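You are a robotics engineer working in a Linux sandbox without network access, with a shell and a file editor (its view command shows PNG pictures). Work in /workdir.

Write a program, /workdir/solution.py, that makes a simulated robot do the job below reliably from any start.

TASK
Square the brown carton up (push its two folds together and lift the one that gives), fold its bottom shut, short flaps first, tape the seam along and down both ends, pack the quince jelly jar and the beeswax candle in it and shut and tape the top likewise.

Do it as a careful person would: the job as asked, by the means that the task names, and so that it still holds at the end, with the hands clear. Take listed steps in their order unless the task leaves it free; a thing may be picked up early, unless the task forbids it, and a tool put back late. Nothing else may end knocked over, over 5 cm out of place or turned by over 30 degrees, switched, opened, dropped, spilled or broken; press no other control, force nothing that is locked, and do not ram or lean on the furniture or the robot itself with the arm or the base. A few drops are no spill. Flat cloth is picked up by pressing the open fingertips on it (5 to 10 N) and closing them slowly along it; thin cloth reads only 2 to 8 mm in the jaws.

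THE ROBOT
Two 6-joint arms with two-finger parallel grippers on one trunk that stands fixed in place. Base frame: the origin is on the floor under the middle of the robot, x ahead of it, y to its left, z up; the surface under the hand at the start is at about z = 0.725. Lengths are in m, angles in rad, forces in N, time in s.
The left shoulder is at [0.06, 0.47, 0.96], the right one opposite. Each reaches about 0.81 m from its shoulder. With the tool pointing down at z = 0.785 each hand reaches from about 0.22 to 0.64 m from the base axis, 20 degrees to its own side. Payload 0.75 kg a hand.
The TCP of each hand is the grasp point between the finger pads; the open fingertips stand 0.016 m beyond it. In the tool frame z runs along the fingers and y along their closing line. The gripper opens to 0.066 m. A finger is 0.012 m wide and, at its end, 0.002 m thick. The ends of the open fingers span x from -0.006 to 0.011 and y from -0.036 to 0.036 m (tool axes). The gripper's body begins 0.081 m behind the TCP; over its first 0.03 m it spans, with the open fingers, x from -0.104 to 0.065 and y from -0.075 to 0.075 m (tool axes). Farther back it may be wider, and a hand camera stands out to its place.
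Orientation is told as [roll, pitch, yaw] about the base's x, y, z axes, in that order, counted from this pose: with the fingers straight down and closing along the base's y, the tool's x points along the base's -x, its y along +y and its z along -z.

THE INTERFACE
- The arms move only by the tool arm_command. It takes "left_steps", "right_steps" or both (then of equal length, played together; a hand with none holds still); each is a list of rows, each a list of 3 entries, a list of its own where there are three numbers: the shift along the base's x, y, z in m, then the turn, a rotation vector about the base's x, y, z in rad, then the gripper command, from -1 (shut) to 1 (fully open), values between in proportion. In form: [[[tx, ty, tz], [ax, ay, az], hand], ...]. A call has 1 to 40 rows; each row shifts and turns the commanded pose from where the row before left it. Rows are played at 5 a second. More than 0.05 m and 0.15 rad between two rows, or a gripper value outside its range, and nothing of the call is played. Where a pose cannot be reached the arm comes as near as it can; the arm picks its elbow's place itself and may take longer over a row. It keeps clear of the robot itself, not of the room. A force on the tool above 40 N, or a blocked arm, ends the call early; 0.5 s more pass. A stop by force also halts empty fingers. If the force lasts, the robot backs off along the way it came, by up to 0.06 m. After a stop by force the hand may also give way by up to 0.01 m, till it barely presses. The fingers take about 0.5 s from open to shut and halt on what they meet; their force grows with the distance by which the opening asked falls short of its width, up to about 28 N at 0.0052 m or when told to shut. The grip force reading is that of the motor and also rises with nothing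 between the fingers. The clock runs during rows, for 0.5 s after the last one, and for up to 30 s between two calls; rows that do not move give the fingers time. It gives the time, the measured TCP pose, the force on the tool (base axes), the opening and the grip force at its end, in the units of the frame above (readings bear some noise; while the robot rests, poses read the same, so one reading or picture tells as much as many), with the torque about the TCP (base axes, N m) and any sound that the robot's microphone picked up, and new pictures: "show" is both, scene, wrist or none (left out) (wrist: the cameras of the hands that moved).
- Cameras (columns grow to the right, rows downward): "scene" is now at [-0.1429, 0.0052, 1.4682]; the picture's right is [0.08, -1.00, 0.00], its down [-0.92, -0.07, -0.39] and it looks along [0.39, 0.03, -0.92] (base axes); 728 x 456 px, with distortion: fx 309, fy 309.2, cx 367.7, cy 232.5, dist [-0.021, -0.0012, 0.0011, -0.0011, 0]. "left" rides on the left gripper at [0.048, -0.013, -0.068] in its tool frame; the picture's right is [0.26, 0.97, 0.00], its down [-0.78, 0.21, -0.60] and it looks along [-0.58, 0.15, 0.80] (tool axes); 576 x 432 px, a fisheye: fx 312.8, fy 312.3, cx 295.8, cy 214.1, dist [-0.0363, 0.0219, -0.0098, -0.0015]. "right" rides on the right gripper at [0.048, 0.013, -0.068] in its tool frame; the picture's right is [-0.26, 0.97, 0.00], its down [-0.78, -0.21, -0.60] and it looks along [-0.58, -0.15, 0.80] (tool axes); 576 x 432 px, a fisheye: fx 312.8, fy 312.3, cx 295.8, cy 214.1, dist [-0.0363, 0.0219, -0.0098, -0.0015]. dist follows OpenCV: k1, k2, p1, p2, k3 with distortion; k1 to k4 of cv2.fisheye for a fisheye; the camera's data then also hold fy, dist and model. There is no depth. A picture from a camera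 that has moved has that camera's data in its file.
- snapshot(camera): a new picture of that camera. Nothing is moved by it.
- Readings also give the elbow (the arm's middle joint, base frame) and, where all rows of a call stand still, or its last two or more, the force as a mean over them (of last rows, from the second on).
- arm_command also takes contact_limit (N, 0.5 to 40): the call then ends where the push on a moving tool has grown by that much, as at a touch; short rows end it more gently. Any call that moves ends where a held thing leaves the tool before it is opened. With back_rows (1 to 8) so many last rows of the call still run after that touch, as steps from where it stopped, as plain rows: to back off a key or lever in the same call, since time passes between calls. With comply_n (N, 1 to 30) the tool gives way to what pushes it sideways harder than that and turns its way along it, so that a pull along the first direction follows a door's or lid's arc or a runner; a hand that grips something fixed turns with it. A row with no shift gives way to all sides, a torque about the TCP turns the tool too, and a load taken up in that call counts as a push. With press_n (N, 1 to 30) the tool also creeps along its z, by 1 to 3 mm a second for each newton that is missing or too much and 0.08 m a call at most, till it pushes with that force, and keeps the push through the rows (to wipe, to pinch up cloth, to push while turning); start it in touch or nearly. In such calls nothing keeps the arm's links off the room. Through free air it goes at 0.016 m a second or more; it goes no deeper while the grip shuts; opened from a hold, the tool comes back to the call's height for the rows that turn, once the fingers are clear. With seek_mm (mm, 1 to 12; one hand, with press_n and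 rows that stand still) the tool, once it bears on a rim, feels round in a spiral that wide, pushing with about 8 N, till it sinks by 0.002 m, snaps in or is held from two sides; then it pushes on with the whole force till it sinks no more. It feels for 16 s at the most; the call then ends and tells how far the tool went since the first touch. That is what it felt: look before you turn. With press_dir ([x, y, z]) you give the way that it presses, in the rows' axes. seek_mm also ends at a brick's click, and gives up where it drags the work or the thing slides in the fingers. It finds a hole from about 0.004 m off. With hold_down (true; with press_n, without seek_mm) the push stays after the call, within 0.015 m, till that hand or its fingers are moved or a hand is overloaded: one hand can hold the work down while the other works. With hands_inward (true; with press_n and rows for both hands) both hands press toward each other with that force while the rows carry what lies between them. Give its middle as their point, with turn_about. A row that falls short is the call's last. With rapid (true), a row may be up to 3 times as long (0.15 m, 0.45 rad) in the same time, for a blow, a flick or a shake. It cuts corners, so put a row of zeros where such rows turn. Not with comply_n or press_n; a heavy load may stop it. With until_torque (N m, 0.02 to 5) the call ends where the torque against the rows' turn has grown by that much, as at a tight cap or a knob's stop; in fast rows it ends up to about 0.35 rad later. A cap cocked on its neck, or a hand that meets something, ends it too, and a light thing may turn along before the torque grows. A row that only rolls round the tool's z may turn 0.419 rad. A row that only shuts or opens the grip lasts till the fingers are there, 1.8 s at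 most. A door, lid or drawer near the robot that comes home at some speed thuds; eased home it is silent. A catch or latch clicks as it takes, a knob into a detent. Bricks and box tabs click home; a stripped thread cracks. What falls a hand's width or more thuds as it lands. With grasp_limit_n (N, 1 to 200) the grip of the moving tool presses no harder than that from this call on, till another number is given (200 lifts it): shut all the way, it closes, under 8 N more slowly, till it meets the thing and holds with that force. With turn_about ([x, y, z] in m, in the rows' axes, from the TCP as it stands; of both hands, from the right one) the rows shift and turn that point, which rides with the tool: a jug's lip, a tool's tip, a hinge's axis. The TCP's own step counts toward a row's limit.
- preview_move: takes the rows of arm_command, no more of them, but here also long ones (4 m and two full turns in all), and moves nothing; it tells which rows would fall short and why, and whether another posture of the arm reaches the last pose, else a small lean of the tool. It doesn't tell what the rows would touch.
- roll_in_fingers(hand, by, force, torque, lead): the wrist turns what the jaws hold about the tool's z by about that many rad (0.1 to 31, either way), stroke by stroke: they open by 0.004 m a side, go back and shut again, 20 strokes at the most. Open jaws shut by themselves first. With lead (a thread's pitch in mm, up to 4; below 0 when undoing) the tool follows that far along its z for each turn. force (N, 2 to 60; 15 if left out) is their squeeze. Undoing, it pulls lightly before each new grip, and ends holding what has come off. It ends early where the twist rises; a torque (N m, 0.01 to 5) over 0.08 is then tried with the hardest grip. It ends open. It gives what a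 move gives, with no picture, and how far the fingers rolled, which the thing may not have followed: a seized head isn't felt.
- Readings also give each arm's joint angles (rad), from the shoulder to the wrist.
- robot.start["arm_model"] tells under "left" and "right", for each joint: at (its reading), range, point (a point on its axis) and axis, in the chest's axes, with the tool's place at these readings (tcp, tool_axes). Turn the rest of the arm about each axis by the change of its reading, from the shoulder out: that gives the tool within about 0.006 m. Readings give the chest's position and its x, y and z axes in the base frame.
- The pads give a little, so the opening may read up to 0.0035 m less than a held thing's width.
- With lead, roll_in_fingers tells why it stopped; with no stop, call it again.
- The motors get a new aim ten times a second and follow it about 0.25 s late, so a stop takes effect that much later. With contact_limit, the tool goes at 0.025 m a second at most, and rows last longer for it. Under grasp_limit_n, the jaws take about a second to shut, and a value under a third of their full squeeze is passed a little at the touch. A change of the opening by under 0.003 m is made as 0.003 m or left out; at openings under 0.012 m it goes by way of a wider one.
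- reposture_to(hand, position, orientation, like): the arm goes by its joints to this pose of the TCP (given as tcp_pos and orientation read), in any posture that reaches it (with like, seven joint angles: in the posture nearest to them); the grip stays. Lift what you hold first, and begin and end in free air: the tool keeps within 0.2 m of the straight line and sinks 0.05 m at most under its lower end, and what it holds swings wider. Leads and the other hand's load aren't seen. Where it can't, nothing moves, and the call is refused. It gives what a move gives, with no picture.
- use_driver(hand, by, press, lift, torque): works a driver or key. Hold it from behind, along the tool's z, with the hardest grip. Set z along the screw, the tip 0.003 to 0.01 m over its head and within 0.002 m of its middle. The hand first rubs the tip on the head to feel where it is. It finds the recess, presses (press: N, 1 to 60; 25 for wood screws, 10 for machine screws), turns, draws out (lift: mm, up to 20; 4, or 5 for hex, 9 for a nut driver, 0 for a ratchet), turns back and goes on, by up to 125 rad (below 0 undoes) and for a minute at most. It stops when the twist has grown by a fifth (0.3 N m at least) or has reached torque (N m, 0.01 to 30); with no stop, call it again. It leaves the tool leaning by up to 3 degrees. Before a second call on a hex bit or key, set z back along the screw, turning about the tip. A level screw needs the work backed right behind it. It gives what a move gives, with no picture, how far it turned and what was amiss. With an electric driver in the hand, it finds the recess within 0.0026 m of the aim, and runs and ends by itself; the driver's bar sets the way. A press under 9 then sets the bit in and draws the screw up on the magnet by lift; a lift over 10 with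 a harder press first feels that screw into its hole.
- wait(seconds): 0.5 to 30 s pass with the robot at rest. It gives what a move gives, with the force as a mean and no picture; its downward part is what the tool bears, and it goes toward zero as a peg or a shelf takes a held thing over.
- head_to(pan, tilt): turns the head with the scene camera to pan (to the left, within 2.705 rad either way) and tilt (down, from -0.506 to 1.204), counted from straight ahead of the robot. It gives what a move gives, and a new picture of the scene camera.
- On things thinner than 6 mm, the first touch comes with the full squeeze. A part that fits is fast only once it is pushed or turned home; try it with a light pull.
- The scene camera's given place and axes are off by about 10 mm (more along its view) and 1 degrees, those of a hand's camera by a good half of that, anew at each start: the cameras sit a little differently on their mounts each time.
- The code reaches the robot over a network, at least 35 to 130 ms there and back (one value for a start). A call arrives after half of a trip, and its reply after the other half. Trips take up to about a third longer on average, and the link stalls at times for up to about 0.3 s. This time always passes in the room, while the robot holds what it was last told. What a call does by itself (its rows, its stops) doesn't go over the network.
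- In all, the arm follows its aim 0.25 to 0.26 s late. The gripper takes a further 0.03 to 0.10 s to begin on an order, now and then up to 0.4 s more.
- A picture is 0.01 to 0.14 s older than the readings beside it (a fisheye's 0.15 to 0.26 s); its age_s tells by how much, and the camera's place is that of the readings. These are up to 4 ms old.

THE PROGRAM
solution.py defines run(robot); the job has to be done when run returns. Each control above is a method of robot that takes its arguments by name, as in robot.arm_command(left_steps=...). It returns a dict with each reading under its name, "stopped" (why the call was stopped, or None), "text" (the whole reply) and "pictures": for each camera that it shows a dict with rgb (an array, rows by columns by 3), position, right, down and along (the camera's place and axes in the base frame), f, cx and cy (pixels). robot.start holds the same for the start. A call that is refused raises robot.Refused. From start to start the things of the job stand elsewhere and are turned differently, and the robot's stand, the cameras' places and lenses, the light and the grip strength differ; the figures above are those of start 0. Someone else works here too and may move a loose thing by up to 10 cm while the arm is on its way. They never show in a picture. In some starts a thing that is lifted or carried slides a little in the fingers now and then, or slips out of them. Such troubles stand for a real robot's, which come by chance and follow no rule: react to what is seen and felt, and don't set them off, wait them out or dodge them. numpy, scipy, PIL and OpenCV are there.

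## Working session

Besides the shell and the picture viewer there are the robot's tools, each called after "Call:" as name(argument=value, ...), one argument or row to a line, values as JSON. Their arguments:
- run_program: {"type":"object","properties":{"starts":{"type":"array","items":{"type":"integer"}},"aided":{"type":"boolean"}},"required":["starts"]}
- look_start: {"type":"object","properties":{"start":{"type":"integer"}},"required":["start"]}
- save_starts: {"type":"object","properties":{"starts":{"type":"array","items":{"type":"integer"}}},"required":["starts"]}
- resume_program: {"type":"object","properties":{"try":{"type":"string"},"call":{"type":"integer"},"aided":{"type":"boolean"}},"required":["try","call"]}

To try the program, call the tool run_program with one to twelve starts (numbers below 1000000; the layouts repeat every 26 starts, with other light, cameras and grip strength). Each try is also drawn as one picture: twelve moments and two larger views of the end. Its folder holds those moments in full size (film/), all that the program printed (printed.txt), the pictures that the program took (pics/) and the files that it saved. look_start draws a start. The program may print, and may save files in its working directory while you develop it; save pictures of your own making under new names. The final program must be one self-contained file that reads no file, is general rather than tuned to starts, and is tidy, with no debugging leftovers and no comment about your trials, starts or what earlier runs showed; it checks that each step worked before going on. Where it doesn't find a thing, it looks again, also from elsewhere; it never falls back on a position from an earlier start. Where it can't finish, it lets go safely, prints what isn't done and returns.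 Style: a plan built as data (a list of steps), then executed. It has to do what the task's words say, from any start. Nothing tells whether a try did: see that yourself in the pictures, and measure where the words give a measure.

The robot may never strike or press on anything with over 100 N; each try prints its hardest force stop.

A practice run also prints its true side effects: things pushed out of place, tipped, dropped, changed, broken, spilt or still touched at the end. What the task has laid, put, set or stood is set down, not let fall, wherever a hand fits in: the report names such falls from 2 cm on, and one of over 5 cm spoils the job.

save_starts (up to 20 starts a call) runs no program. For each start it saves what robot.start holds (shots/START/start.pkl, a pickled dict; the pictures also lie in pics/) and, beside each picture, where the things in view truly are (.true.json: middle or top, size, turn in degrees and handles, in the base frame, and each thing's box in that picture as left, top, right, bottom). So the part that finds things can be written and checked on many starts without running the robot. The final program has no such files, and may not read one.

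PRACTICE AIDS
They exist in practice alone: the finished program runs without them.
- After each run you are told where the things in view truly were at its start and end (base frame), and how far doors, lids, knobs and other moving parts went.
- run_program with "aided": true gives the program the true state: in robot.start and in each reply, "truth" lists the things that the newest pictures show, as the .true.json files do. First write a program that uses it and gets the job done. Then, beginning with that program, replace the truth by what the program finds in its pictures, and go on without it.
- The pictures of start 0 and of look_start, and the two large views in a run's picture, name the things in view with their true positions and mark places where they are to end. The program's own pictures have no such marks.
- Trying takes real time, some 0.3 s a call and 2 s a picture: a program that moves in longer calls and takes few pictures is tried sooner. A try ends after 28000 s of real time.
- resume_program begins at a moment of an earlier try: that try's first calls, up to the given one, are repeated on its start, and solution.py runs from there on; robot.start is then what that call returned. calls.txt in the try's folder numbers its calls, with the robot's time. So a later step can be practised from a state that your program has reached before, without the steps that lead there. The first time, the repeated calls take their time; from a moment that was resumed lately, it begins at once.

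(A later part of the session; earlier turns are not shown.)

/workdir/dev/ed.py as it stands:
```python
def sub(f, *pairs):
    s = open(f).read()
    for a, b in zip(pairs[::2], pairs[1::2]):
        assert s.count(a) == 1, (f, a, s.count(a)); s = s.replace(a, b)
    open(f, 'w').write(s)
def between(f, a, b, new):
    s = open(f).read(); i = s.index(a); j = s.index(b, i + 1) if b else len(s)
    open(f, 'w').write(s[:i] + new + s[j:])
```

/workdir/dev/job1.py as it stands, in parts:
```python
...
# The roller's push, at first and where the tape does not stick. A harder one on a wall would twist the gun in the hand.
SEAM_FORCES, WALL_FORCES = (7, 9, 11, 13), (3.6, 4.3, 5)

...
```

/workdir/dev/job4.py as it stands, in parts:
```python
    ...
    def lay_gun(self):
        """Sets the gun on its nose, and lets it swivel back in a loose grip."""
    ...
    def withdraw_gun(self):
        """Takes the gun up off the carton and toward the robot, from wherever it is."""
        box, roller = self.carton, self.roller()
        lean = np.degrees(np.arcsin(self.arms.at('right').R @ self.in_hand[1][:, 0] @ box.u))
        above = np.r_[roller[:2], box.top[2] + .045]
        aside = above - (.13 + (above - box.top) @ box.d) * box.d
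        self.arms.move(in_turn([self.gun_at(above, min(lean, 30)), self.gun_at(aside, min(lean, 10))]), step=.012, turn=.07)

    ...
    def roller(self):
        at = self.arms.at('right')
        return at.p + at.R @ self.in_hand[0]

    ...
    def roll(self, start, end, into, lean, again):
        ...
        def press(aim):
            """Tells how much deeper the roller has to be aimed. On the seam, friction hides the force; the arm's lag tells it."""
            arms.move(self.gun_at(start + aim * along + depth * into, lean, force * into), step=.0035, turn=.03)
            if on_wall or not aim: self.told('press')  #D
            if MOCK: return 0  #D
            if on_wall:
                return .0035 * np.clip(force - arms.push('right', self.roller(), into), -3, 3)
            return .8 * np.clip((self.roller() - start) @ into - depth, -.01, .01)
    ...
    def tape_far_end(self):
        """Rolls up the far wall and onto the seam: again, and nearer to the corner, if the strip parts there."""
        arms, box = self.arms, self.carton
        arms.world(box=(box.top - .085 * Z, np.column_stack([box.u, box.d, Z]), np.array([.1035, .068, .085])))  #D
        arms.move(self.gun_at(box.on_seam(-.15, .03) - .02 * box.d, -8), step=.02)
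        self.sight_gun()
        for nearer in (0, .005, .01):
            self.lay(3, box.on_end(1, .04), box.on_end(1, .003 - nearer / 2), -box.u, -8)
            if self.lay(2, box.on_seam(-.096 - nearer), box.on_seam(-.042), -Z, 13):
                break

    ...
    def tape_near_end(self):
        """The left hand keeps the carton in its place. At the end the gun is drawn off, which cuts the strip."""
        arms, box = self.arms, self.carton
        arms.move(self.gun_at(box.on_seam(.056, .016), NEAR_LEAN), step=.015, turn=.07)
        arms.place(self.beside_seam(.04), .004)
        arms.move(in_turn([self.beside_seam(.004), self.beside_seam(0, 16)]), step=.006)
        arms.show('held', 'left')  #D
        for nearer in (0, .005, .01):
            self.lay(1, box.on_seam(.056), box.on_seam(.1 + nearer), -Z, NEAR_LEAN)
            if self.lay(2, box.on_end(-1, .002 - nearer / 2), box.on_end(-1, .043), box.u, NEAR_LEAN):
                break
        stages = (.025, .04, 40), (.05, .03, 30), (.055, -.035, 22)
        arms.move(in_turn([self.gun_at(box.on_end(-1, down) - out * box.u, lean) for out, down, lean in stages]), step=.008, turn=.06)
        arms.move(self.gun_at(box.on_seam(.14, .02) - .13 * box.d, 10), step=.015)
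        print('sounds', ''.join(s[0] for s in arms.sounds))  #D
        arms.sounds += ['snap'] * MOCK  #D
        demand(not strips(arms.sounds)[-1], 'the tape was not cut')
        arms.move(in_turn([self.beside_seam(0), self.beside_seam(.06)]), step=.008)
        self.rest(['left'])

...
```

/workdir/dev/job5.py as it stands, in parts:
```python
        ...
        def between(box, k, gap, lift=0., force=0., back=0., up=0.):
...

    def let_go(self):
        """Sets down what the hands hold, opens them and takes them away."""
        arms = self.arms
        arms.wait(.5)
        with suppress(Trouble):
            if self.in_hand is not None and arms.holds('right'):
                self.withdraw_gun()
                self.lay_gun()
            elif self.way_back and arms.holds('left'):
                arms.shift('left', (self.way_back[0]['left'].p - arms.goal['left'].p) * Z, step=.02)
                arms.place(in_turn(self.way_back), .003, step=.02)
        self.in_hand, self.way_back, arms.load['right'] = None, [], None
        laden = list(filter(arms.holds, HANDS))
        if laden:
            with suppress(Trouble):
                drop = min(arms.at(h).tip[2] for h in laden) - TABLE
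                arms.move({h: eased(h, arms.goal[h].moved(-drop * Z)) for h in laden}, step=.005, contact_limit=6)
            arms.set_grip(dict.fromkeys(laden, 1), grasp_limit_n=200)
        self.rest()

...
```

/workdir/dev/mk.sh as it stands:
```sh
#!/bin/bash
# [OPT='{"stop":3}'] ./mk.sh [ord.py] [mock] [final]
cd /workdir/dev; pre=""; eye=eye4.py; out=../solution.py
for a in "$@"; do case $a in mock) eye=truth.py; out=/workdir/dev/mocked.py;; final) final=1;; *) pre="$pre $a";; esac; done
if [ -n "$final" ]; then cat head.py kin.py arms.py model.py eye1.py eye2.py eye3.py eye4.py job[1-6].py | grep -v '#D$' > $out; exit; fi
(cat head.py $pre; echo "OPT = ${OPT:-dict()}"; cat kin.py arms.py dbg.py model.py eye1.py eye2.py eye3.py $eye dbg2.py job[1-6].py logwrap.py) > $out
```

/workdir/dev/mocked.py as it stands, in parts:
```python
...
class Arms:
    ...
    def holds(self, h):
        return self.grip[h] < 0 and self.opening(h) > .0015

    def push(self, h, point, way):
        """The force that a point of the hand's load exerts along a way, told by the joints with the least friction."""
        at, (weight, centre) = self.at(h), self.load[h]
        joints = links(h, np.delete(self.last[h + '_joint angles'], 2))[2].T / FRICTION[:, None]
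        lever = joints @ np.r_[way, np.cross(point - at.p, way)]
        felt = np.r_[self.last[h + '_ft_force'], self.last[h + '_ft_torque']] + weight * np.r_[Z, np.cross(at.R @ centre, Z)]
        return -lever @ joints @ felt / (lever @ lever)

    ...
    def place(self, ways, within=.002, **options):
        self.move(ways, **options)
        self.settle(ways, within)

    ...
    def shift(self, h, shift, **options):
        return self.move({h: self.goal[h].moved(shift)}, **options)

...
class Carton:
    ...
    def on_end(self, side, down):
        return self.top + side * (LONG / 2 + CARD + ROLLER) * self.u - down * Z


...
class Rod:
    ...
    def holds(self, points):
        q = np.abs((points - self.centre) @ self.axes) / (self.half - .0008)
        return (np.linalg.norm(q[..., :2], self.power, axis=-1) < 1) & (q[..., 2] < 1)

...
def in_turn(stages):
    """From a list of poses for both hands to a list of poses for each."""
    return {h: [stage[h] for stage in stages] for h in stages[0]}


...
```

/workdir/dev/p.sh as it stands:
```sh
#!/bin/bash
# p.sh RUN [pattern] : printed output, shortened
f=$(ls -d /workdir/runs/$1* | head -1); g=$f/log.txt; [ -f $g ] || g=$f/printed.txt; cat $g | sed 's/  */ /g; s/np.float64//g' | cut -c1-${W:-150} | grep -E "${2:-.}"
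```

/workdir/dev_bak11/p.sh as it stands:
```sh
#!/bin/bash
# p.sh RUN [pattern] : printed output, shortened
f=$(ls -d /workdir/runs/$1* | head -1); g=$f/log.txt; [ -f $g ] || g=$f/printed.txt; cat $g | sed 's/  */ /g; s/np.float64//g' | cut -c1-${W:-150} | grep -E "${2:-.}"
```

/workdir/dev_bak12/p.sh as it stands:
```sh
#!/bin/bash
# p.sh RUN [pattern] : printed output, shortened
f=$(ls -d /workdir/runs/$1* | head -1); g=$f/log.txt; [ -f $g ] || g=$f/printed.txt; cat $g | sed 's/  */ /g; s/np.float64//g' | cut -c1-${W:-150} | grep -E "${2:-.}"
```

```bash
cd /workdir/dev; ls ../runs/088_start4/pics | grep png | tail -3; cat mont.py | head -20; python3 tt.py 088 360 428 | grep -E "rip" | cut -c1-125
```

```text
341_scene.png
343_scene.png
344_scene.png
import sys
from PIL import Image, ImageDraw
def mont(files, cols=3, scale=1.0, out='/workdir/v/a.png', crop=None, rot=False):
    ims=[Image.open(f).convert('RGB') for f in files]
    if rot: ims=[i.rotate(180) if 'scene' not in f else i for i,f in zip(ims,files)]
    if crop: ims=[i.crop(crop) for i in ims]
    ims=[i.resize((int(i.width*scale),int(i.height*scale)),Image.LANCZOS) for i in ims]
    w=max(i.width for i in ims); h=max(i.height for i in ims)
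    W=Image.new('RGB',(w*min(cols,len(ims)),h*((len(ims)+cols-1)//cols)))
    for k,(i,f) in enumerate(zip(ims,files)):
        ImageDraw.Draw(i).text((3,3),f.split('/')[-1],fill=(0,255,255))
        W.paste(i,((k%cols)*w,(k//cols)*h))
    W.save(out)
if __name__=='__main__':
    import argparse
    a=argparse.ArgumentParser(); a.add_argument('files',nargs='+'); a.add_argument('-c',type=int,default=3); a.add_argument('-s',type=float,default=1); a.add_argument('-o',default='/workdir/v/a.png'); a.add_argument('-k'); a.add_argument('-r',action='store_true')
    a=a.parse_args(); mont(a.files,a.c,a.s,a.o,tuple(map(int,a.k.split(','))) if a.k else None,a.r)
361.7 al  -88 sd  6 z  14 lean 12 roll -0 tw -0 jaw -5 pry -2 sw 46 Fu  0.3 Fz 10.5 op 21.9 L 14 box 386 -56 -37 rip 
365.7 al  -78 sd  4 z  13 lean 13 roll -0 tw -2 jaw -3 pry -0 sw 46 Fu  0.8 Fz 11.1 op 21.9 L 14 box 386 -56 -37 rip 
369.2 al  -56 sd  4 z  14 lean 13 roll -1 tw -3 jaw -2 pry -1 sw 46 Fu  1.0 Fz 11.8 op 21.9 L 14 box 386 -56 -37 rip 
371.6 al  -40 sd  3 z  14 lean 13 roll -1 tw -3 jaw -2 pry -0 sw 46 Fu  1.1 Fz  9.9 op 21.9 L 14 box 386 -56 -37 rip 
391.2 al  -46 sd  1 z  14 lean 14 roll -1 tw -3 jaw -1 pry  0 sw 45 Fu  0.2 Fz  6.8 op 21.9 L  0 box 387 -54 -37 rip 
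393.1 al  -43 sd  0 z  14 lean 16 roll -1 tw -2 jaw -2 pry  0 sw 45 Fu  0.8 Fz  8.0 op 21.9 L -2 box 387 -54 -37 rip 
395.4 al  -26 sd  0 z  13 lean 15 roll -1 tw -3 jaw -1 pry  1 sw 45 Fu  1.3 Fz  5.0 op 21.6 L  0 box 387 -54 -37 rip 
397.8 al  -11 sd -1 z  14 lean 16 roll -1 tw -2 jaw -2 pry  1 sw 45 Fu  1.5 Fz  5.0 op 21.6 L  0 box 387 -54 -37 rip 
401.4 al   11 sd -3 z  14 lean 16 roll -1 tw -3 jaw -1 pry  1 sw 45 Fu  1.2 Fz  5.5 op 21.6 L -0 box 387 -54 -37 rip 
402.5 al   22 sd -2 z  14 lean 16 roll -1 tw -4 jaw -0 pry  1 sw 45 Fu  0.8 Fz  3.7 op 21.6 L  0 box 387 -54 -37 rip 
406.1 al   44 sd -6 z  14 lean 16 roll -1 tw -2 jaw -3 pry  1 sw 45 Fu  0.9 Fz  5.0 op 21.6 L  0 box 387 -54 -37 rip 
408.4 al   61 sd -5 z  14 lean 16 roll -1 tw -3 jaw -1 pry  1 sw 45 Fu  1.2 Fz  5.2 op 21.6 L -1 box 387 -54 -37 rip 
```

```bash
cd /workdir/dev; python3 mont.py ../runs/088_start4/pics/344_scene.png -c 1 -s 7 -k 325,125,465,265
```

```text
(no output)
```

View /workdir/v/a.png

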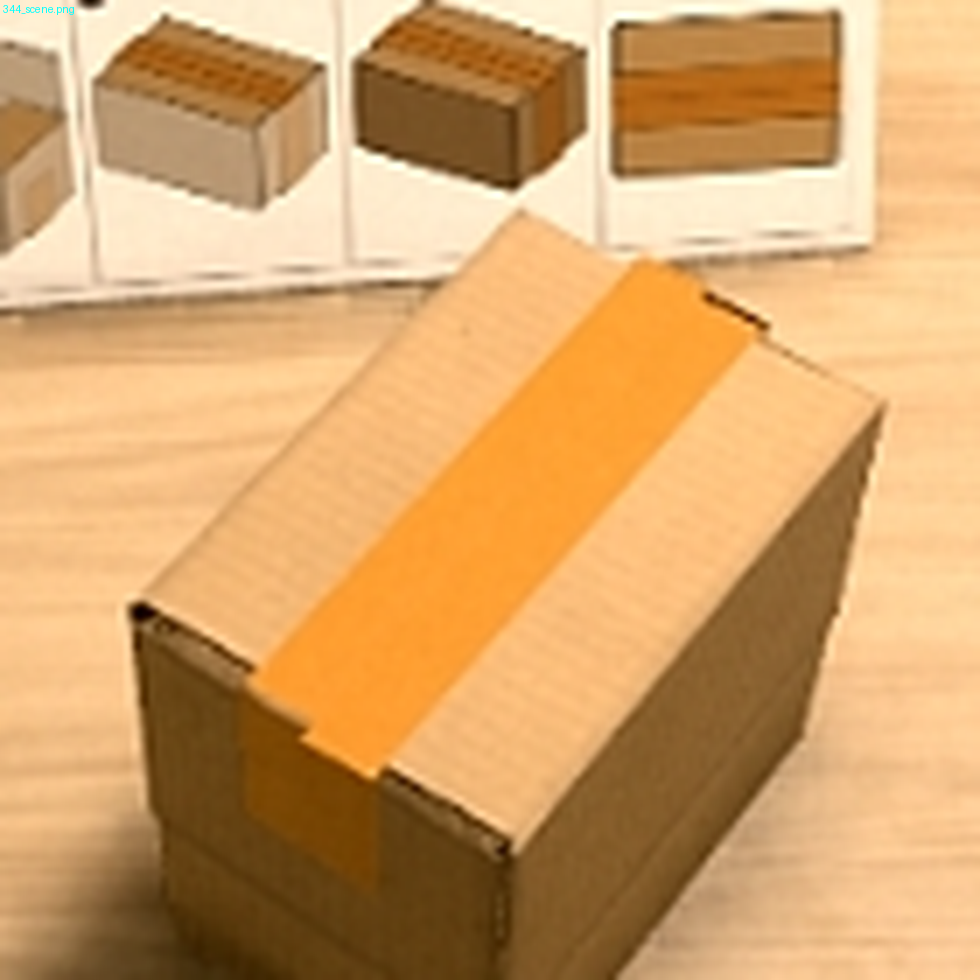

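```bash
cd /workdir/dev; python3 - <<'EOF'
from ed import *
sub('job1.py', "(3.6, 4.3, 5)", "(4.6, 5.3, 6)")
sub('job4.py', "return .0035 * np.clip(force - arms.push('right', self.roller(), into), -3, 3)", "return .004 * np.clip(force - arms.push('right', self.roller(), into), -2.5, 2.5)",
 "box.on_end(1, .04)", "box.on_end(1, .046)", "box.on_end(-1, .043)", "box.on_end(-1, .047)", "(.025, .04, 40)", "(.025, .042, 40)")
between('job5.py', "        with suppress(Trouble):\n            if self.in_hand", "        self.in_hand, self.way_back, arms.load", """        for _ in range(2):
            with suppress(Trouble):
                self.set_down()
""")
sub('job5.py', "    def let_go(self):\n", """    def set_down(self):
        arms = self.arms
        if self.in_hand is not None and arms.holds('right'):
            self.withdraw_gun()
            self.lay_gun()
        elif self.way_back and arms.holds('left'):
            arms.shift('left', (self.way_back[0]['left'].p - arms.goal['left'].p) * Z, step=.02)
            arms.place(in_turn(self.way_back), .003, step=.02)
            self.way_back = []

    def let_go(self):
""")
EOF
./mk.sh mock; python3 mock.py ../shots/7 | tail -1;  OPT='{"setbacks":3}' ./mk.sh; cp -r /workdir/dev /workdir/dev_bak13
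```

```text
Done.
```

Call:
run_program(
  starts=[21,17,22],
  aided=true,
)

```text
start 21: the program ran to its end; ended at 845 s after 546 calls; force stops 0; side effects: gift carton right is still touched; gift carton left is still touched; gift carton back bottom is still touched; gift carton front bottom is still touched; picture: runs/089_start21/film.png
truly, at the start (base frame, m): brown carton middle [0.367, 0.03, 0.727], turned -122.0 degrees; quince jelly jar middle [0.422, 0.282, 0.763], turned -94.0 degrees; brown carton inside top [0.33, 0.053, 0.793], turned -122.0 degrees; beeswax candle middle [0.332, 0.288, 0.76], turned -4.0 degrees; gift tray middle [0.377, 0.285, 0.732], turned -94.0 degrees; brown carton back wall middle [0.298, -0.08, 0.735], turned to 178.0 degrees (shut 90.0, open 0.0); brown carton back top flap middle [0.369, -0.125, 0.735], turned to 0.0 degrees (shut 90.0, open 0.0); brown carton left wall middle [0.386, 0.059, 0.733], turned to 2.0 degrees (shut 90.0, open 0.0); brown carton front top flap middle [0.438, -0.015, 0.727], turned to 0.0 degrees (shut 90.0, open 0.0); brown carton left top flap middle [0.454, 0.017, 0.733], turned to 0.0 degrees (shut 90.0, open 0.0); brown carton back bottom flap middle [0.227, -0.035, 0.735], turned to 0.0 degrees (shut 90.0, open 0.0); brown carton front bottom flap middle [0.297, 0.074, 0.727], turned to 0.0 degrees (shut 90.0, open 0.0); brown carton left bottom flap middle [0.319, 0.102, 0.733], turned to 0.0 degrees (shut 90.0, open 0.0); green tape gun middle [0.353, -0.284, 0.754], turned -17.0 degrees; carton leaflet middle [0.745, -0.01, 0.858], turned -101.0 degrees
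truly, at the end (base frame, m): brown carton middle [0.339, -0.133, 0.841], turned -23.0 degrees; quince jelly jar middle [0.417, 0.29, 0.763], turned -94.0 degrees; brown carton inside top [0.365, -0.072, 0.886], turned -23.0 degrees; beeswax candle middle [0.332, 0.288, 0.76], turned -4.0 degrees; brown carton right bottom flap middle [0.433, -0.099, 0.88], turned to 103.3 degrees (shut 90.0, open 0.0); brown carton left bottom flap middle [0.303, -0.047, 0.88], turned to 103.2 degrees (shut 90.0, open 0.0); brown carton right wall middle [0.462, -0.113, 0.841], turned to 86.9 degrees (shut 90.0, open 0.0); brown carton left wall middle [0.274, -0.033, 0.841], turned to 86.9 degrees (shut 90.0, open 0.0); brown carton front bottom flap middle [0.349, -0.109, 0.911], turned to 53.7 degrees (shut 90.0, open 0.0); brown carton back bottom flap middle [0.393, -0.024, 0.923], turned to 20.5 degrees (shut 90.0, open 0.0); brown carton back wall middle [0.397, -0.013, 0.841], turned to 93.1 degrees (shut 90.0, open 0.0); brown carton left top flap middle [0.275, -0.033, 0.761], turned to 0.0 degrees (shut 90.0, open 0.0); brown carton back top flap middle [0.398, -0.012, 0.758], turned to -2.1 degrees (shut 90.0, open 0.0); brown carton front top flap middle [0.341, -0.129, 0.758], turned to 8.1 degrees (shut 90.0, open 0.0); green tape gun middle [0.373, -0.302, 0.754], turned -14.0 degrees; carton leaflet middle [0.745, -0.01, 0.858], turned -101.0 degrees
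truly, parts that move: brown carton back wall turns from 90 (shut) to 0 (open) degrees: 178 at the start, 52.6 to 178 on the way, 93.1 at the end; brown carton back top flap turns from 90 (shut) to 0 (open) degrees: 0 at the start, -2.1 to 8.7 on the way, -2.1 at the end; brown carton left wall turns from 90 (shut) to 0 (open) degrees: 2 at the start, 2 to 127.4 on the way, 86.9 at the end; brown carton front top flap turns from 90 (shut) to 0 (open) degrees: 0 at the start, -5.9 to 19.9 on the way, 8.1 at the end; brown carton left top flap turns from 90 (shut) to 0 (open) degrees: 0 at the start, 0 to 0 on the way, 0 at the end; brown carton back bottom flap turns from 90 (shut) to 0 (open) degrees: 0 at the start, -0.1 to 62.5 on the way, 20.5 at the end; brown carton front bottom flap turns from 90 (shut) to 0 (open) degrees: 0 at the start, 0 to 91.4 on the way, 53.7 at the end; brown carton left bottom flap turns from 90 (shut) to 0 (open) degrees: 0 at the start, 0 to 172 on the way, 103.2 at the end
>> try 0.0015 0.007 75.0
Setback (hold the bottom shut): the carton seems to give way under the hand
Setback (tape the far end of the bottom): the tape would not stick
Setback (tape the far end of the bottom): the tape would not stick
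Setback (keep the carton in reach): the end walls were missed

start 17: the program ran to its end; ended at 985 s after 614 calls; force stops 0; side effects: none; picture: runs/089_start17/film.png
truly, at the start (base frame, m): brown carton middle [0.369, 0.066, 0.727], turned -119.0 degrees; quince jelly jar middle [0.426, 0.313, 0.763], turned -103.0 degrees; brown carton inside top [0.33, 0.087, 0.793], turned -119.0 degrees; beeswax candle middle [0.338, 0.333, 0.76], turned -13.0 degrees; brown carton back wall middle [0.306, -0.048, 0.735], turned to 178.0 degrees (shut 90.0, open 0.0); brown carton back bottom flap middle [0.233, -0.008, 0.735], turned to 0.0 degrees (shut 90.0, open 0.0); brown carton back top flap middle [0.38, -0.088, 0.735], turned to 0.0 degrees (shut 90.0, open 0.0); brown carton front bottom flap middle [0.295, 0.106, 0.727], turned to 0.0 degrees (shut 90.0, open 0.0); brown carton left wall middle [0.386, 0.097, 0.733], turned to 2.0 degrees (shut 90.0, open 0.0); brown carton left bottom flap middle [0.316, 0.135, 0.733], turned to 0.0 degrees (shut 90.0, open 0.0); brown carton front top flap middle [0.442, 0.025, 0.727], turned to 0.0 degrees (shut 90.0, open 0.0); brown carton left top flap middle [0.456, 0.058, 0.733], turned to 0.0 degrees (shut 90.0, open 0.0); gift tray middle [0.382, 0.323, 0.732], turned -103.0 degrees; green tape gun middle [0.352, -0.296, 0.754], turned -18.0 degrees
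truly, at the end (base frame, m): brown carton middle [0.465, 0.009, 0.777], turned -36.0 degrees; quince jelly jar middle [0.442, -0.021, 0.762], turned -47.0 degrees; beeswax candle middle [0.405, -0.067, 0.759], turned 45.0 degrees; green tape gun middle [0.359, -0.307, 0.754], turned -18.0 degrees; gift tray middle [0.382, 0.323, 0.732], turned -103.0 degrees; brown carton back wall middle [0.391, -0.103, 0.777], turned to 93.0 degrees (shut 90.0, open 0.0); brown carton back top flap middle [0.411, -0.076, 0.828], turned to 90.6 degrees (shut 90.0, open 0.0); brown carton right top flap middle [0.483, -0.089, 0.817], turned to 102.9 degrees (shut 90.0, open 0.0); brown carton right wall middle [0.51, -0.107, 0.777], turned to 87.0 degrees (shut 90.0, open 0.0); brown carton back bottom flap middle [0.411, -0.076, 0.727], turned to 90.3 degrees (shut 90.0, open 0.0); brown carton right bottom flap middle [0.483, -0.089, 0.737], turned to 100.5 degrees (shut 90.0, open 0.0); brown carton front top flap middle [0.445, -0.018, 0.828], turned to 90.8 degrees (shut 90.0, open 0.0); brown carton left top flap middle [0.373, -0.004, 0.816], turned to 104.0 degrees (shut 90.0, open 0.0)
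truly, parts that move: brown carton back wall turns from 90 (shut) to 0 (open) degrees: 178 at the start, 59.2 to 178 on the way, 93 at the end; brown carton back bottom flap turns from 90 (shut) to 0 (open) degrees: 0 at the start, 0 to 91.1 on the way, 90.3 at the end; brown carton back top flap turns from 90 (shut) to 0 (open) degrees: 0 at the start, -1.8 to 90.8 on the way, 90.6 at the end; brown carton front bottom flap turns from 90 (shut) to 0 (open) degrees: 0 at the start, -0.1 to 91.2 on the way, 90.1 at the end; brown carton left wall turns from 90 (shut) to 0 (open) degrees: 2 at the start, 2 to 120.8 on the way, 87 at the end; brown carton left bottom flap turns from 90 (shut) to 0 (open) degrees: 0 at the start, 0 to 172 on the way, 100.4 at the end; brown carton front top flap turns from 90 (shut) to 0 (open) degrees: 0 at the start, -1.2 to 90.8 on the way, 90.8 at the end; brown carton left top flap turns from 90 (shut) to 0 (open) degrees: 0 at the start, -2.7 to 172 on the way, 104 at the end
>> try 0.0015 0.007 68.0
Done.

start 22: the program ran to its end; ended at 1423 s after 891 calls; force stops 0; side effects: none; picture: runs/089_start22/film.png
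truly, at the start (base frame, m): brown carton middle [0.356, 0.07, 0.727], turned -69.0 degrees; quince jelly jar middle [0.429, 0.315, 0.763], turned -89.0 degrees; brown carton inside top [0.315, 0.054, 0.793], turned -69.0 degrees; beeswax candle middle [0.339, 0.314, 0.76], turned 1.0 degrees; brown carton back wall middle [0.403, -0.051, 0.735], turned to 178.0 degrees (shut 90.0, open 0.0); brown carton back bottom flap middle [0.324, -0.081, 0.735], turned to 0.0 degrees (shut 90.0, open 0.0); brown carton front bottom flap middle [0.278, 0.04, 0.727], turned to 0.0 degrees (shut 90.0, open 0.0); brown carton left wall middle [0.344, 0.103, 0.733], turned to 2.0 degrees (shut 90.0, open 0.0); brown carton back top flap middle [0.481, -0.021, 0.735], turned to 0.0 degrees (shut 90.0, open 0.0); brown carton left bottom flap middle [0.269, 0.074, 0.733], turned to 0.0 degrees (shut 90.0, open 0.0); brown carton front top flap middle [0.435, 0.1, 0.727], turned to 0.0 degrees (shut 90.0, open 0.0); brown carton left top flap middle [0.418, 0.131, 0.733], turned to 0.0 degrees (shut 90.0, open 0.0); green tape gun middle [0.378, -0.259, 0.754], turned -9.0 degrees; gift tray middle [0.384, 0.315, 0.732], turned -89.0 degrees; carton leaflet middle [0.713, 0.028, 0.858], turned -95.0 degrees
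truly, at the end (base frame, m): brown carton middle [0.474, 0.008, 0.777], turned -39.0 degrees; quince jelly jar middle [0.458, -0.018, 0.761], turned -34.0 degrees; beeswax candle middle [0.415, -0.068, 0.759], turned 53.0 degrees; gift tray middle [0.384, 0.315, 0.732], turned -89.0 degrees; green tape gun middle [0.378, -0.263, 0.754], turned -4.0 degrees; brown carton back wall middle [0.395, -0.101, 0.777], turned to 92.9 degrees (shut 90.0, open 0.0); brown carton back top flap middle [0.416, -0.075, 0.828], turned to 90.6 degrees (shut 90.0, open 0.0); brown carton right top flap middle [0.488, -0.091, 0.817], turned to 102.9 degrees (shut 90.0, open 0.0); brown carton right wall middle [0.514, -0.11, 0.777], turned to 87.1 degrees (shut 90.0, open 0.0); brown carton right bottom flap middle [0.488, -0.091, 0.737], turned to 100.2 degrees (shut 90.0, open 0.0); brown carton back bottom flap middle [0.416, -0.075, 0.727], turned to 90.0 degrees (shut 90.0, open 0.0)
truly, parts that move: brown carton back wall turns from 90 (shut) to 0 (open) degrees: 178 at the start, 55.6 to 178 on the way, 92.9 at the end; brown carton back bottom flap turns from 90 (shut) to 0 (open) degrees: 0 at the start, -0.7 to 91.1 on the way, 90 at the end; brown carton front bottom flap turns from 90 (shut) to 0 (open) degrees: 0 at the start, -0.7 to 91.1 on the way, 90 at the end; brown carton left wall turns from 90 (shut) to 0 (open) degrees: 2 at the start, 2 to 124.4 on the way, 87.1 at the end; brown carton back top flap turns from 90 (shut) to 0 (open) degrees: 0 at the start, -1 to 91 on the way, 90.6 at the end; brown carton left bottom flap turns from 90 (shut) to 0 (open) degrees: 0 at the start, 0 to 172 on the way, 100.2 at the end; brown carton front top flap turns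 from 90 (shut) to 0 (open) degrees: 0 at the start, -5.1 to 91 on the way, 91 at the end; brown carton left top flap turns from 90 (shut) to 0 (open) degrees: 0 at the start, 0 to 172 on the way, 110.9 at the end
>> try 0.0015 0.007 69.0
Setback (check the tape of the top): the strip of tape seems to have a gap
Setback (hold the top shut): the carton seems to give way under the hand
Not sure: the carton seems to give way under the hand
Not sure: the strip of tape seems to have a gap
Done.
```

```bash
cd /workdir/dev; W=130 ./p.sh 089_start21 'STEP|crease |Setback|seen carton|stayed|TRUE|hold l' | sed -n '/STEP 5/,$p' | head -70
```

```text
==== STEP 5 fold_long t 207.3
 TRUE wall 87 b[119 119 1 -0] t[0 0 1 1] ton [0.351, -0.115, 0.841] y-38.0 t90
 stayed? 3 mm q 1.85
crease right 12 0.047 5.0
crease right 25 0.044 6
crease right 40 0.042 6
crease right 56 0.042 6
crease right 73 0.044 6
crease left -12 0.047 5.0
crease left -9 0.049 7.5
crease left -6 0.049 10.0
crease left 6 0.051 12.5
crease left 30 0.056 15.0
crease left 59 0.086 14.0
crease left 60 0.084 13.0
 seen carton inverted [ 0.397 -0.063] yaw -37 angle 89 [103. 53. 53.] q 2.08 err [-3. -2. 1. 2.]
 TRUE wall 87 b[104 103 54 34] t[? ? -0 ?] ton [0.356, -0.111, 0.841] y-38.0 t90
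==== STEP 6 align t 254.2
==== STEP 7 hold_shut t 255.3
 TRUE wall 87 b[104 ? 54 34] t[0 ? -0 1] ton [0.356, -0.111, 0.841] y-38.0 t90
 stayed? 2 mm q 1.73
hold l t 272.3 p [ 0.34 -0.021 0.91 ] e [-3. 2. 0.] [1. 1. 0.] F [1.2, -2.9, 12.5] op 0.0367
 TRUE wall 87 b[104 103 91 33] t[0 ? -1 2] ton [0.353, -0.096, 0.842] y-44.0 t90
 stayed? 24 mm q 1.24
Setback (hold the bottom shut): the carton seems to give way under the hand
 TRUE wall 87 b[104 103 91 33] t[0 ? -1 2] ton [0.353, -0.096, 0.842] y-44.0 t90
 seen carton inverted [ 0.403 -0.046] yaw -46 angle 88 [103. 53. 53.] q 2.03 err [-1. -1. 1. 1.]
 TRUE wall 87 b[104 103 54 33] t[? ? -1 ?] ton [0.354, -0.088, 0.841] y-47.0 t90
==== STEP 6 align t 289.5
 TRUE wall 87 b[104 103 54 33] t[0 ? -1 2] ton [0.354, -0.088, 0.841] y-47.0 t90
 stayed? 1 mm q 1.74
 seen carton inverted [ 0.401 -0.077] yaw -35 angle 89 [103. 53. 53.] q 2.12 err [-3. -2. 1. 0.]
 TRUE wall 89 b[103 103 54 31] t[? ? 1 ?] ton [0.364, -0.128, 0.841] y-36.0 t90
==== STEP 7 hold_shut t 324.8
 TRUE wall 89 b[103 103 54 31] t[0 ? 1 1] ton [0.364, -0.128, 0.841] y-36.0 t90
 stayed? 4 mm q 1.53
hold l t 340.7 p [ 0.342 -0.038 0.91 ] e [-4. 1. 0.] [1. 0. 1.] F [2.2, -4.8, 12.2] op 0.0364
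 TRUE wall 87 b[103 103 91 33] t[0 ? -1 3] ton [0.364, -0.112, 0.842] y-39.0 t90
 stayed? 20 mm q 1.26
==== STEP 8 take_gun t 342.3
 gun stayed? 0 mm q 3.52
==== STEP 9 tape_far_end t 372.5
Setback (tape the far end of the bottom): the tape would not stick
 TRUE wall 93 b[103 103 91 32] t[0 ? 1 1] ton [0.365, -0.109, 0.841] y-36.0 t90
 seen carton inverted [ 0.405 -0.047] yaw -34 angle 91 [103. 53. 53.] q 2.06 err [-3. -1. 1. 1.]
 TRUE wall 90 b[103 103 54 32] t[? ? 0 ?] ton [0.37, -0.1, 0.841] y-34.0 t90
==== STEP 6 align t 557.8
==== STEP 7 hold_shut t 558.9
 TRUE wall 90 b[103 ? 54 32] t[0 ? 0 1] ton [0.37, -0.1, 0.841] y-34.0 t90
 stayed? 2 mm q 1.73
hold l t 576.2 p [ 0.345 -0.01 0.909] e [-4. -0. 0.] [0. 0. 1.] F [1.1, -4.1, 11.7] op 0.0369
 TRUE wall 87 b[103 103 91 33] t[0 ? -2 3] ton [0.368, -0.083, 0.842] y-38.0 t90
 stayed? 24 mm q 1.23
==== STEP 8 take_gun t 577.7
 gun stayed? 1 mm q 3.59
==== STEP 9 tape_far_end t 608.2
Setback (tape the far end of the bottom): the tape would not stick
 TRUE wall 93 b[103 103 91 33] t[0 ? -1 1] ton [0.368, -0.081, 0.841] y-37.0 t90
 seen carton inverted [ 0.412 -0.018] yaw -32 angle 87 [103. 53. 53.] q 2.15 err [-2. -1. 1. 0.]
 TRUE wall 87 b[103 103 54 33] t[0 ? -1 ?] ton [0.375, -0.07, 0.841] y-33.0 t90
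==== STEP 6 align t 792.6
 TRUE wall 87 b[103 103 54 33] t[0 ? -1 1] ton [0.375, -0.07, 0.841] y-33.0 t90
 stayed? 3 mm q 1.52
 seen carton inverted [ 0.365 -0.046] yaw -27 angle 89 [103. 53. 53.] q 1.98 err [-1. -1. -0. -0.]
 TRUE wall 90 b[103 103 54 33] t[? 0 7 ?] ton [0.335, -0.104, 0.841] y-28.0 t90
 TRUE wall 90 b[103 103 54 33] t[0 0 7 0] ton [0.335, -0.104, 0.841] y-28.0 t90
 stayed? 2 mm q 1.21
Setback (keep the carton in reach): the end walls were missed
 TRUE wall 87 b[103 103 54 21] t[0 ? 8 -2] ton [0.339, -0.133, 0.841] y-23.0 t90
```

View /workdir/runs/089_start21/film.png

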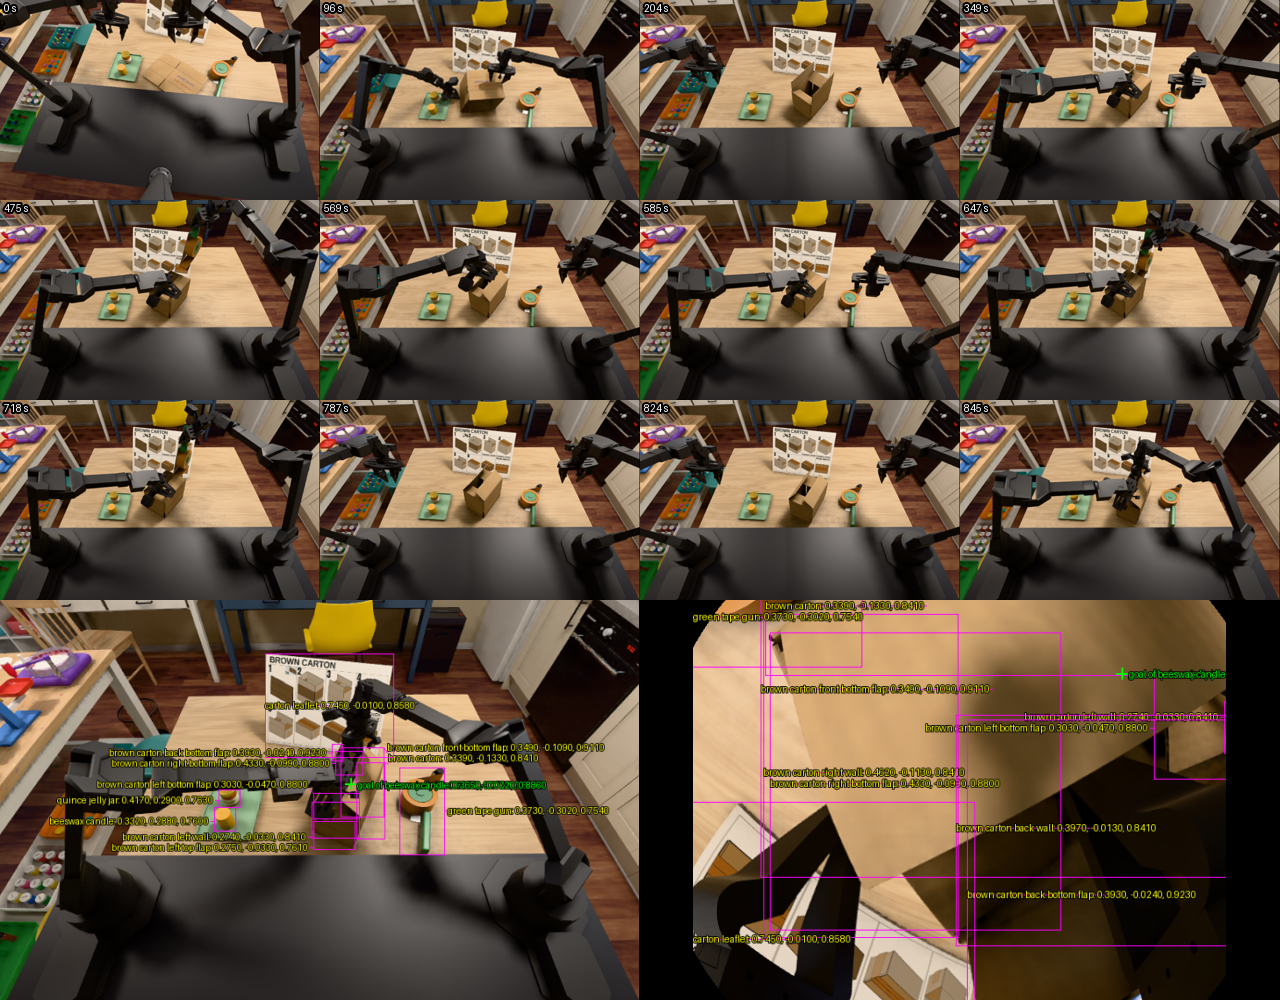

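```bash
cd /workdir/dev; python3 tc.py 089_start21 212 250 | cut -c1-130; ls ../runs/089_start21/pics | grep -c png; grep -n "" ../runs/089_start21/calls.txt | sed -n '112,140p' | cut -c1-100
```

```text
213.4 box 395 -65 -38  87 t90 [118 119   1  -0] L   -1  87   8 F -5  0 -0 R   -7 -89  44 F  1 -3 -0  
214.2 box 395 -65 -38  87 t90 [118 119   1  -0] L    3  86  15 F -6 -0 -0 R   -8 -84  47 F  0  1 -0  
215.4 box 392 -68 -38  87 t90 [114 114   5  -0] L    2  76   6 F  4  2 -0 R   -7 -67  49 F -0 -5  1  
216.7 box 394 -67 -38  87 t91 [114 113  17  -0] L    1  76   7 F -3  6 -0 R   -7 -57  47 F  0-11  4  
217.7 box 395 -67 -38  87 t90 [106 106  32  -0] L    1  76   7 F -2  8  0 R   -7 -49  41 F -1-10  3  
218.7 box 395 -67 -38  87 t90 [103 103  50  -0] L    1  76   7 F -3  7  0 R   -6 -40  34 F -1-10  4  
219.9 box 395 -67 -38  87 t90 [103 103  67  -0] L    1  76   8 F -0  6  1 R   -6 -30  25 F -0 -8  6  
221.2 box 395 -67 -38  87 t90 [103 103  85  -0] L    1  76   8 F -0  4 -2 R   -5 -22  14 F -0 -5  5  
223.2 box 398 -62 -38  87 t90 [103 103  91  -0] L    3  76   8 F  5  3 -2 R   -4 -20   8 F -1 -6 22  
225.0 box 398 -62 -38  87 t90 [103 103  91  -0] L    1  78  36 F  6  0 -2 R   -4 -20   8 F -0 -3 22  
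225.8 box 398 -62 -38  87 t90 [103 103  91  -0] L    3  79  46 F  7  0 -1 R   -4 -20   8 F -0 -4 22  
227.0 box 398 -62 -38  87 t90 [103 103  91   2] L    5  76  46 F  5  3 -0 R   -4 -20   8 F  0 -7 23  
228.3 box 398 -62 -38  87 t90 [103 103  91   8] L    6  72  45 F  4  9  1 R   -3 -20   8 F -0-10 28  
229.4 box 398 -62 -38  87 t90 [103 103  91  11] L    6  70  47 F  1 10 -0 R   -3 -20   8 F -1-11 26  
230.4 box 398 -63 -38  87 t90 [103 103  91  15] L    5  69  48 F -2 11  0 R   -4 -19   8 F  1-13 24  
231.4 box 397 -63 -38  87 t90 [103 103  91  28] L    4  59  51 F  0 12  0 R   -3 -18   8 F  0-13 22  
232.4 box 397 -64 -38  87 t90 [103 103  91  53] L   -1  37  50 F -3  8  3 R   -4 -17   8 F -1-13 22  
233.8 box 399 -62 -38  87 t90 [110 103  91  53] L  -15 -14  47 F-11  3 20 R   -3 -18   7 F -0 -6 19  
235.5 box 399 -61 -38  87 t90 [117 103  91  57] L  -11 -14  43 F-15  3 29 R   -2 -19   7 F  1 -3 20  
237.7 box 399 -60 -38  87 t90 [120 103  91  62] L   -8 -14  40 F-18  3 32 R   -2 -20   7 F  1  0 19  
241.3 box 399 -60 -38  87 t90 [121 103  91  62] L   -8 -14  40 F-16  2 31 R   -2 -20   7 F  1 -2 21  
244.3 box 400 -61 -38  87 t90 [104 103  54  34] L   -1  48 124 F -0  1 -2 R   -7 -78  90 F  0  4 -0  
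245.2 box 400 -61 -38  87 t90 [104 103  54  34] L   -2  48 124 F -0  0 -2 R   -7 -78  90 F  0  3 -0  
250.0 box 400 -61 -38  87 t90 [104 103  54  34] L -333 347  86 F  2  1 -0 R  179-312  75 F  1  2 -0  
78
112:112 217.7 s arm_command
113:113 218.7 s arm_command
114:114 219.9 s arm_command
115:115 221.2 s arm_command
116:116 223.2 s arm_command
117:117 225.0 s arm_command
118:118 225.8 s arm_command
119:119 227.0 s arm_command
120:120 228.3 s arm_command
121:121 229.4 s arm_command
122:122 230.4 s arm_command
123:123 231.4 s arm_command
124:124 232.4 s arm_command
125:125 233.8 s arm_command
126:126 235.5 s arm_command
127:127 237.7 s arm_command
128:128 241.3 s wait
129:129 244.3 s arm_command
130:130 245.2 s arm_command
131:131 250.0 s arm_command
132:132 250.1 s snapshot
133:133 254.2 s wait
134:134 255.3 s wait
135:135 263.2 s arm_command
136:136 263.3 s snapshot
137:137 264.6 s arm_command
138:138 265.5 s arm_command
139:139 266.3 s arm_command
140:140 267.1 s arm_command
```

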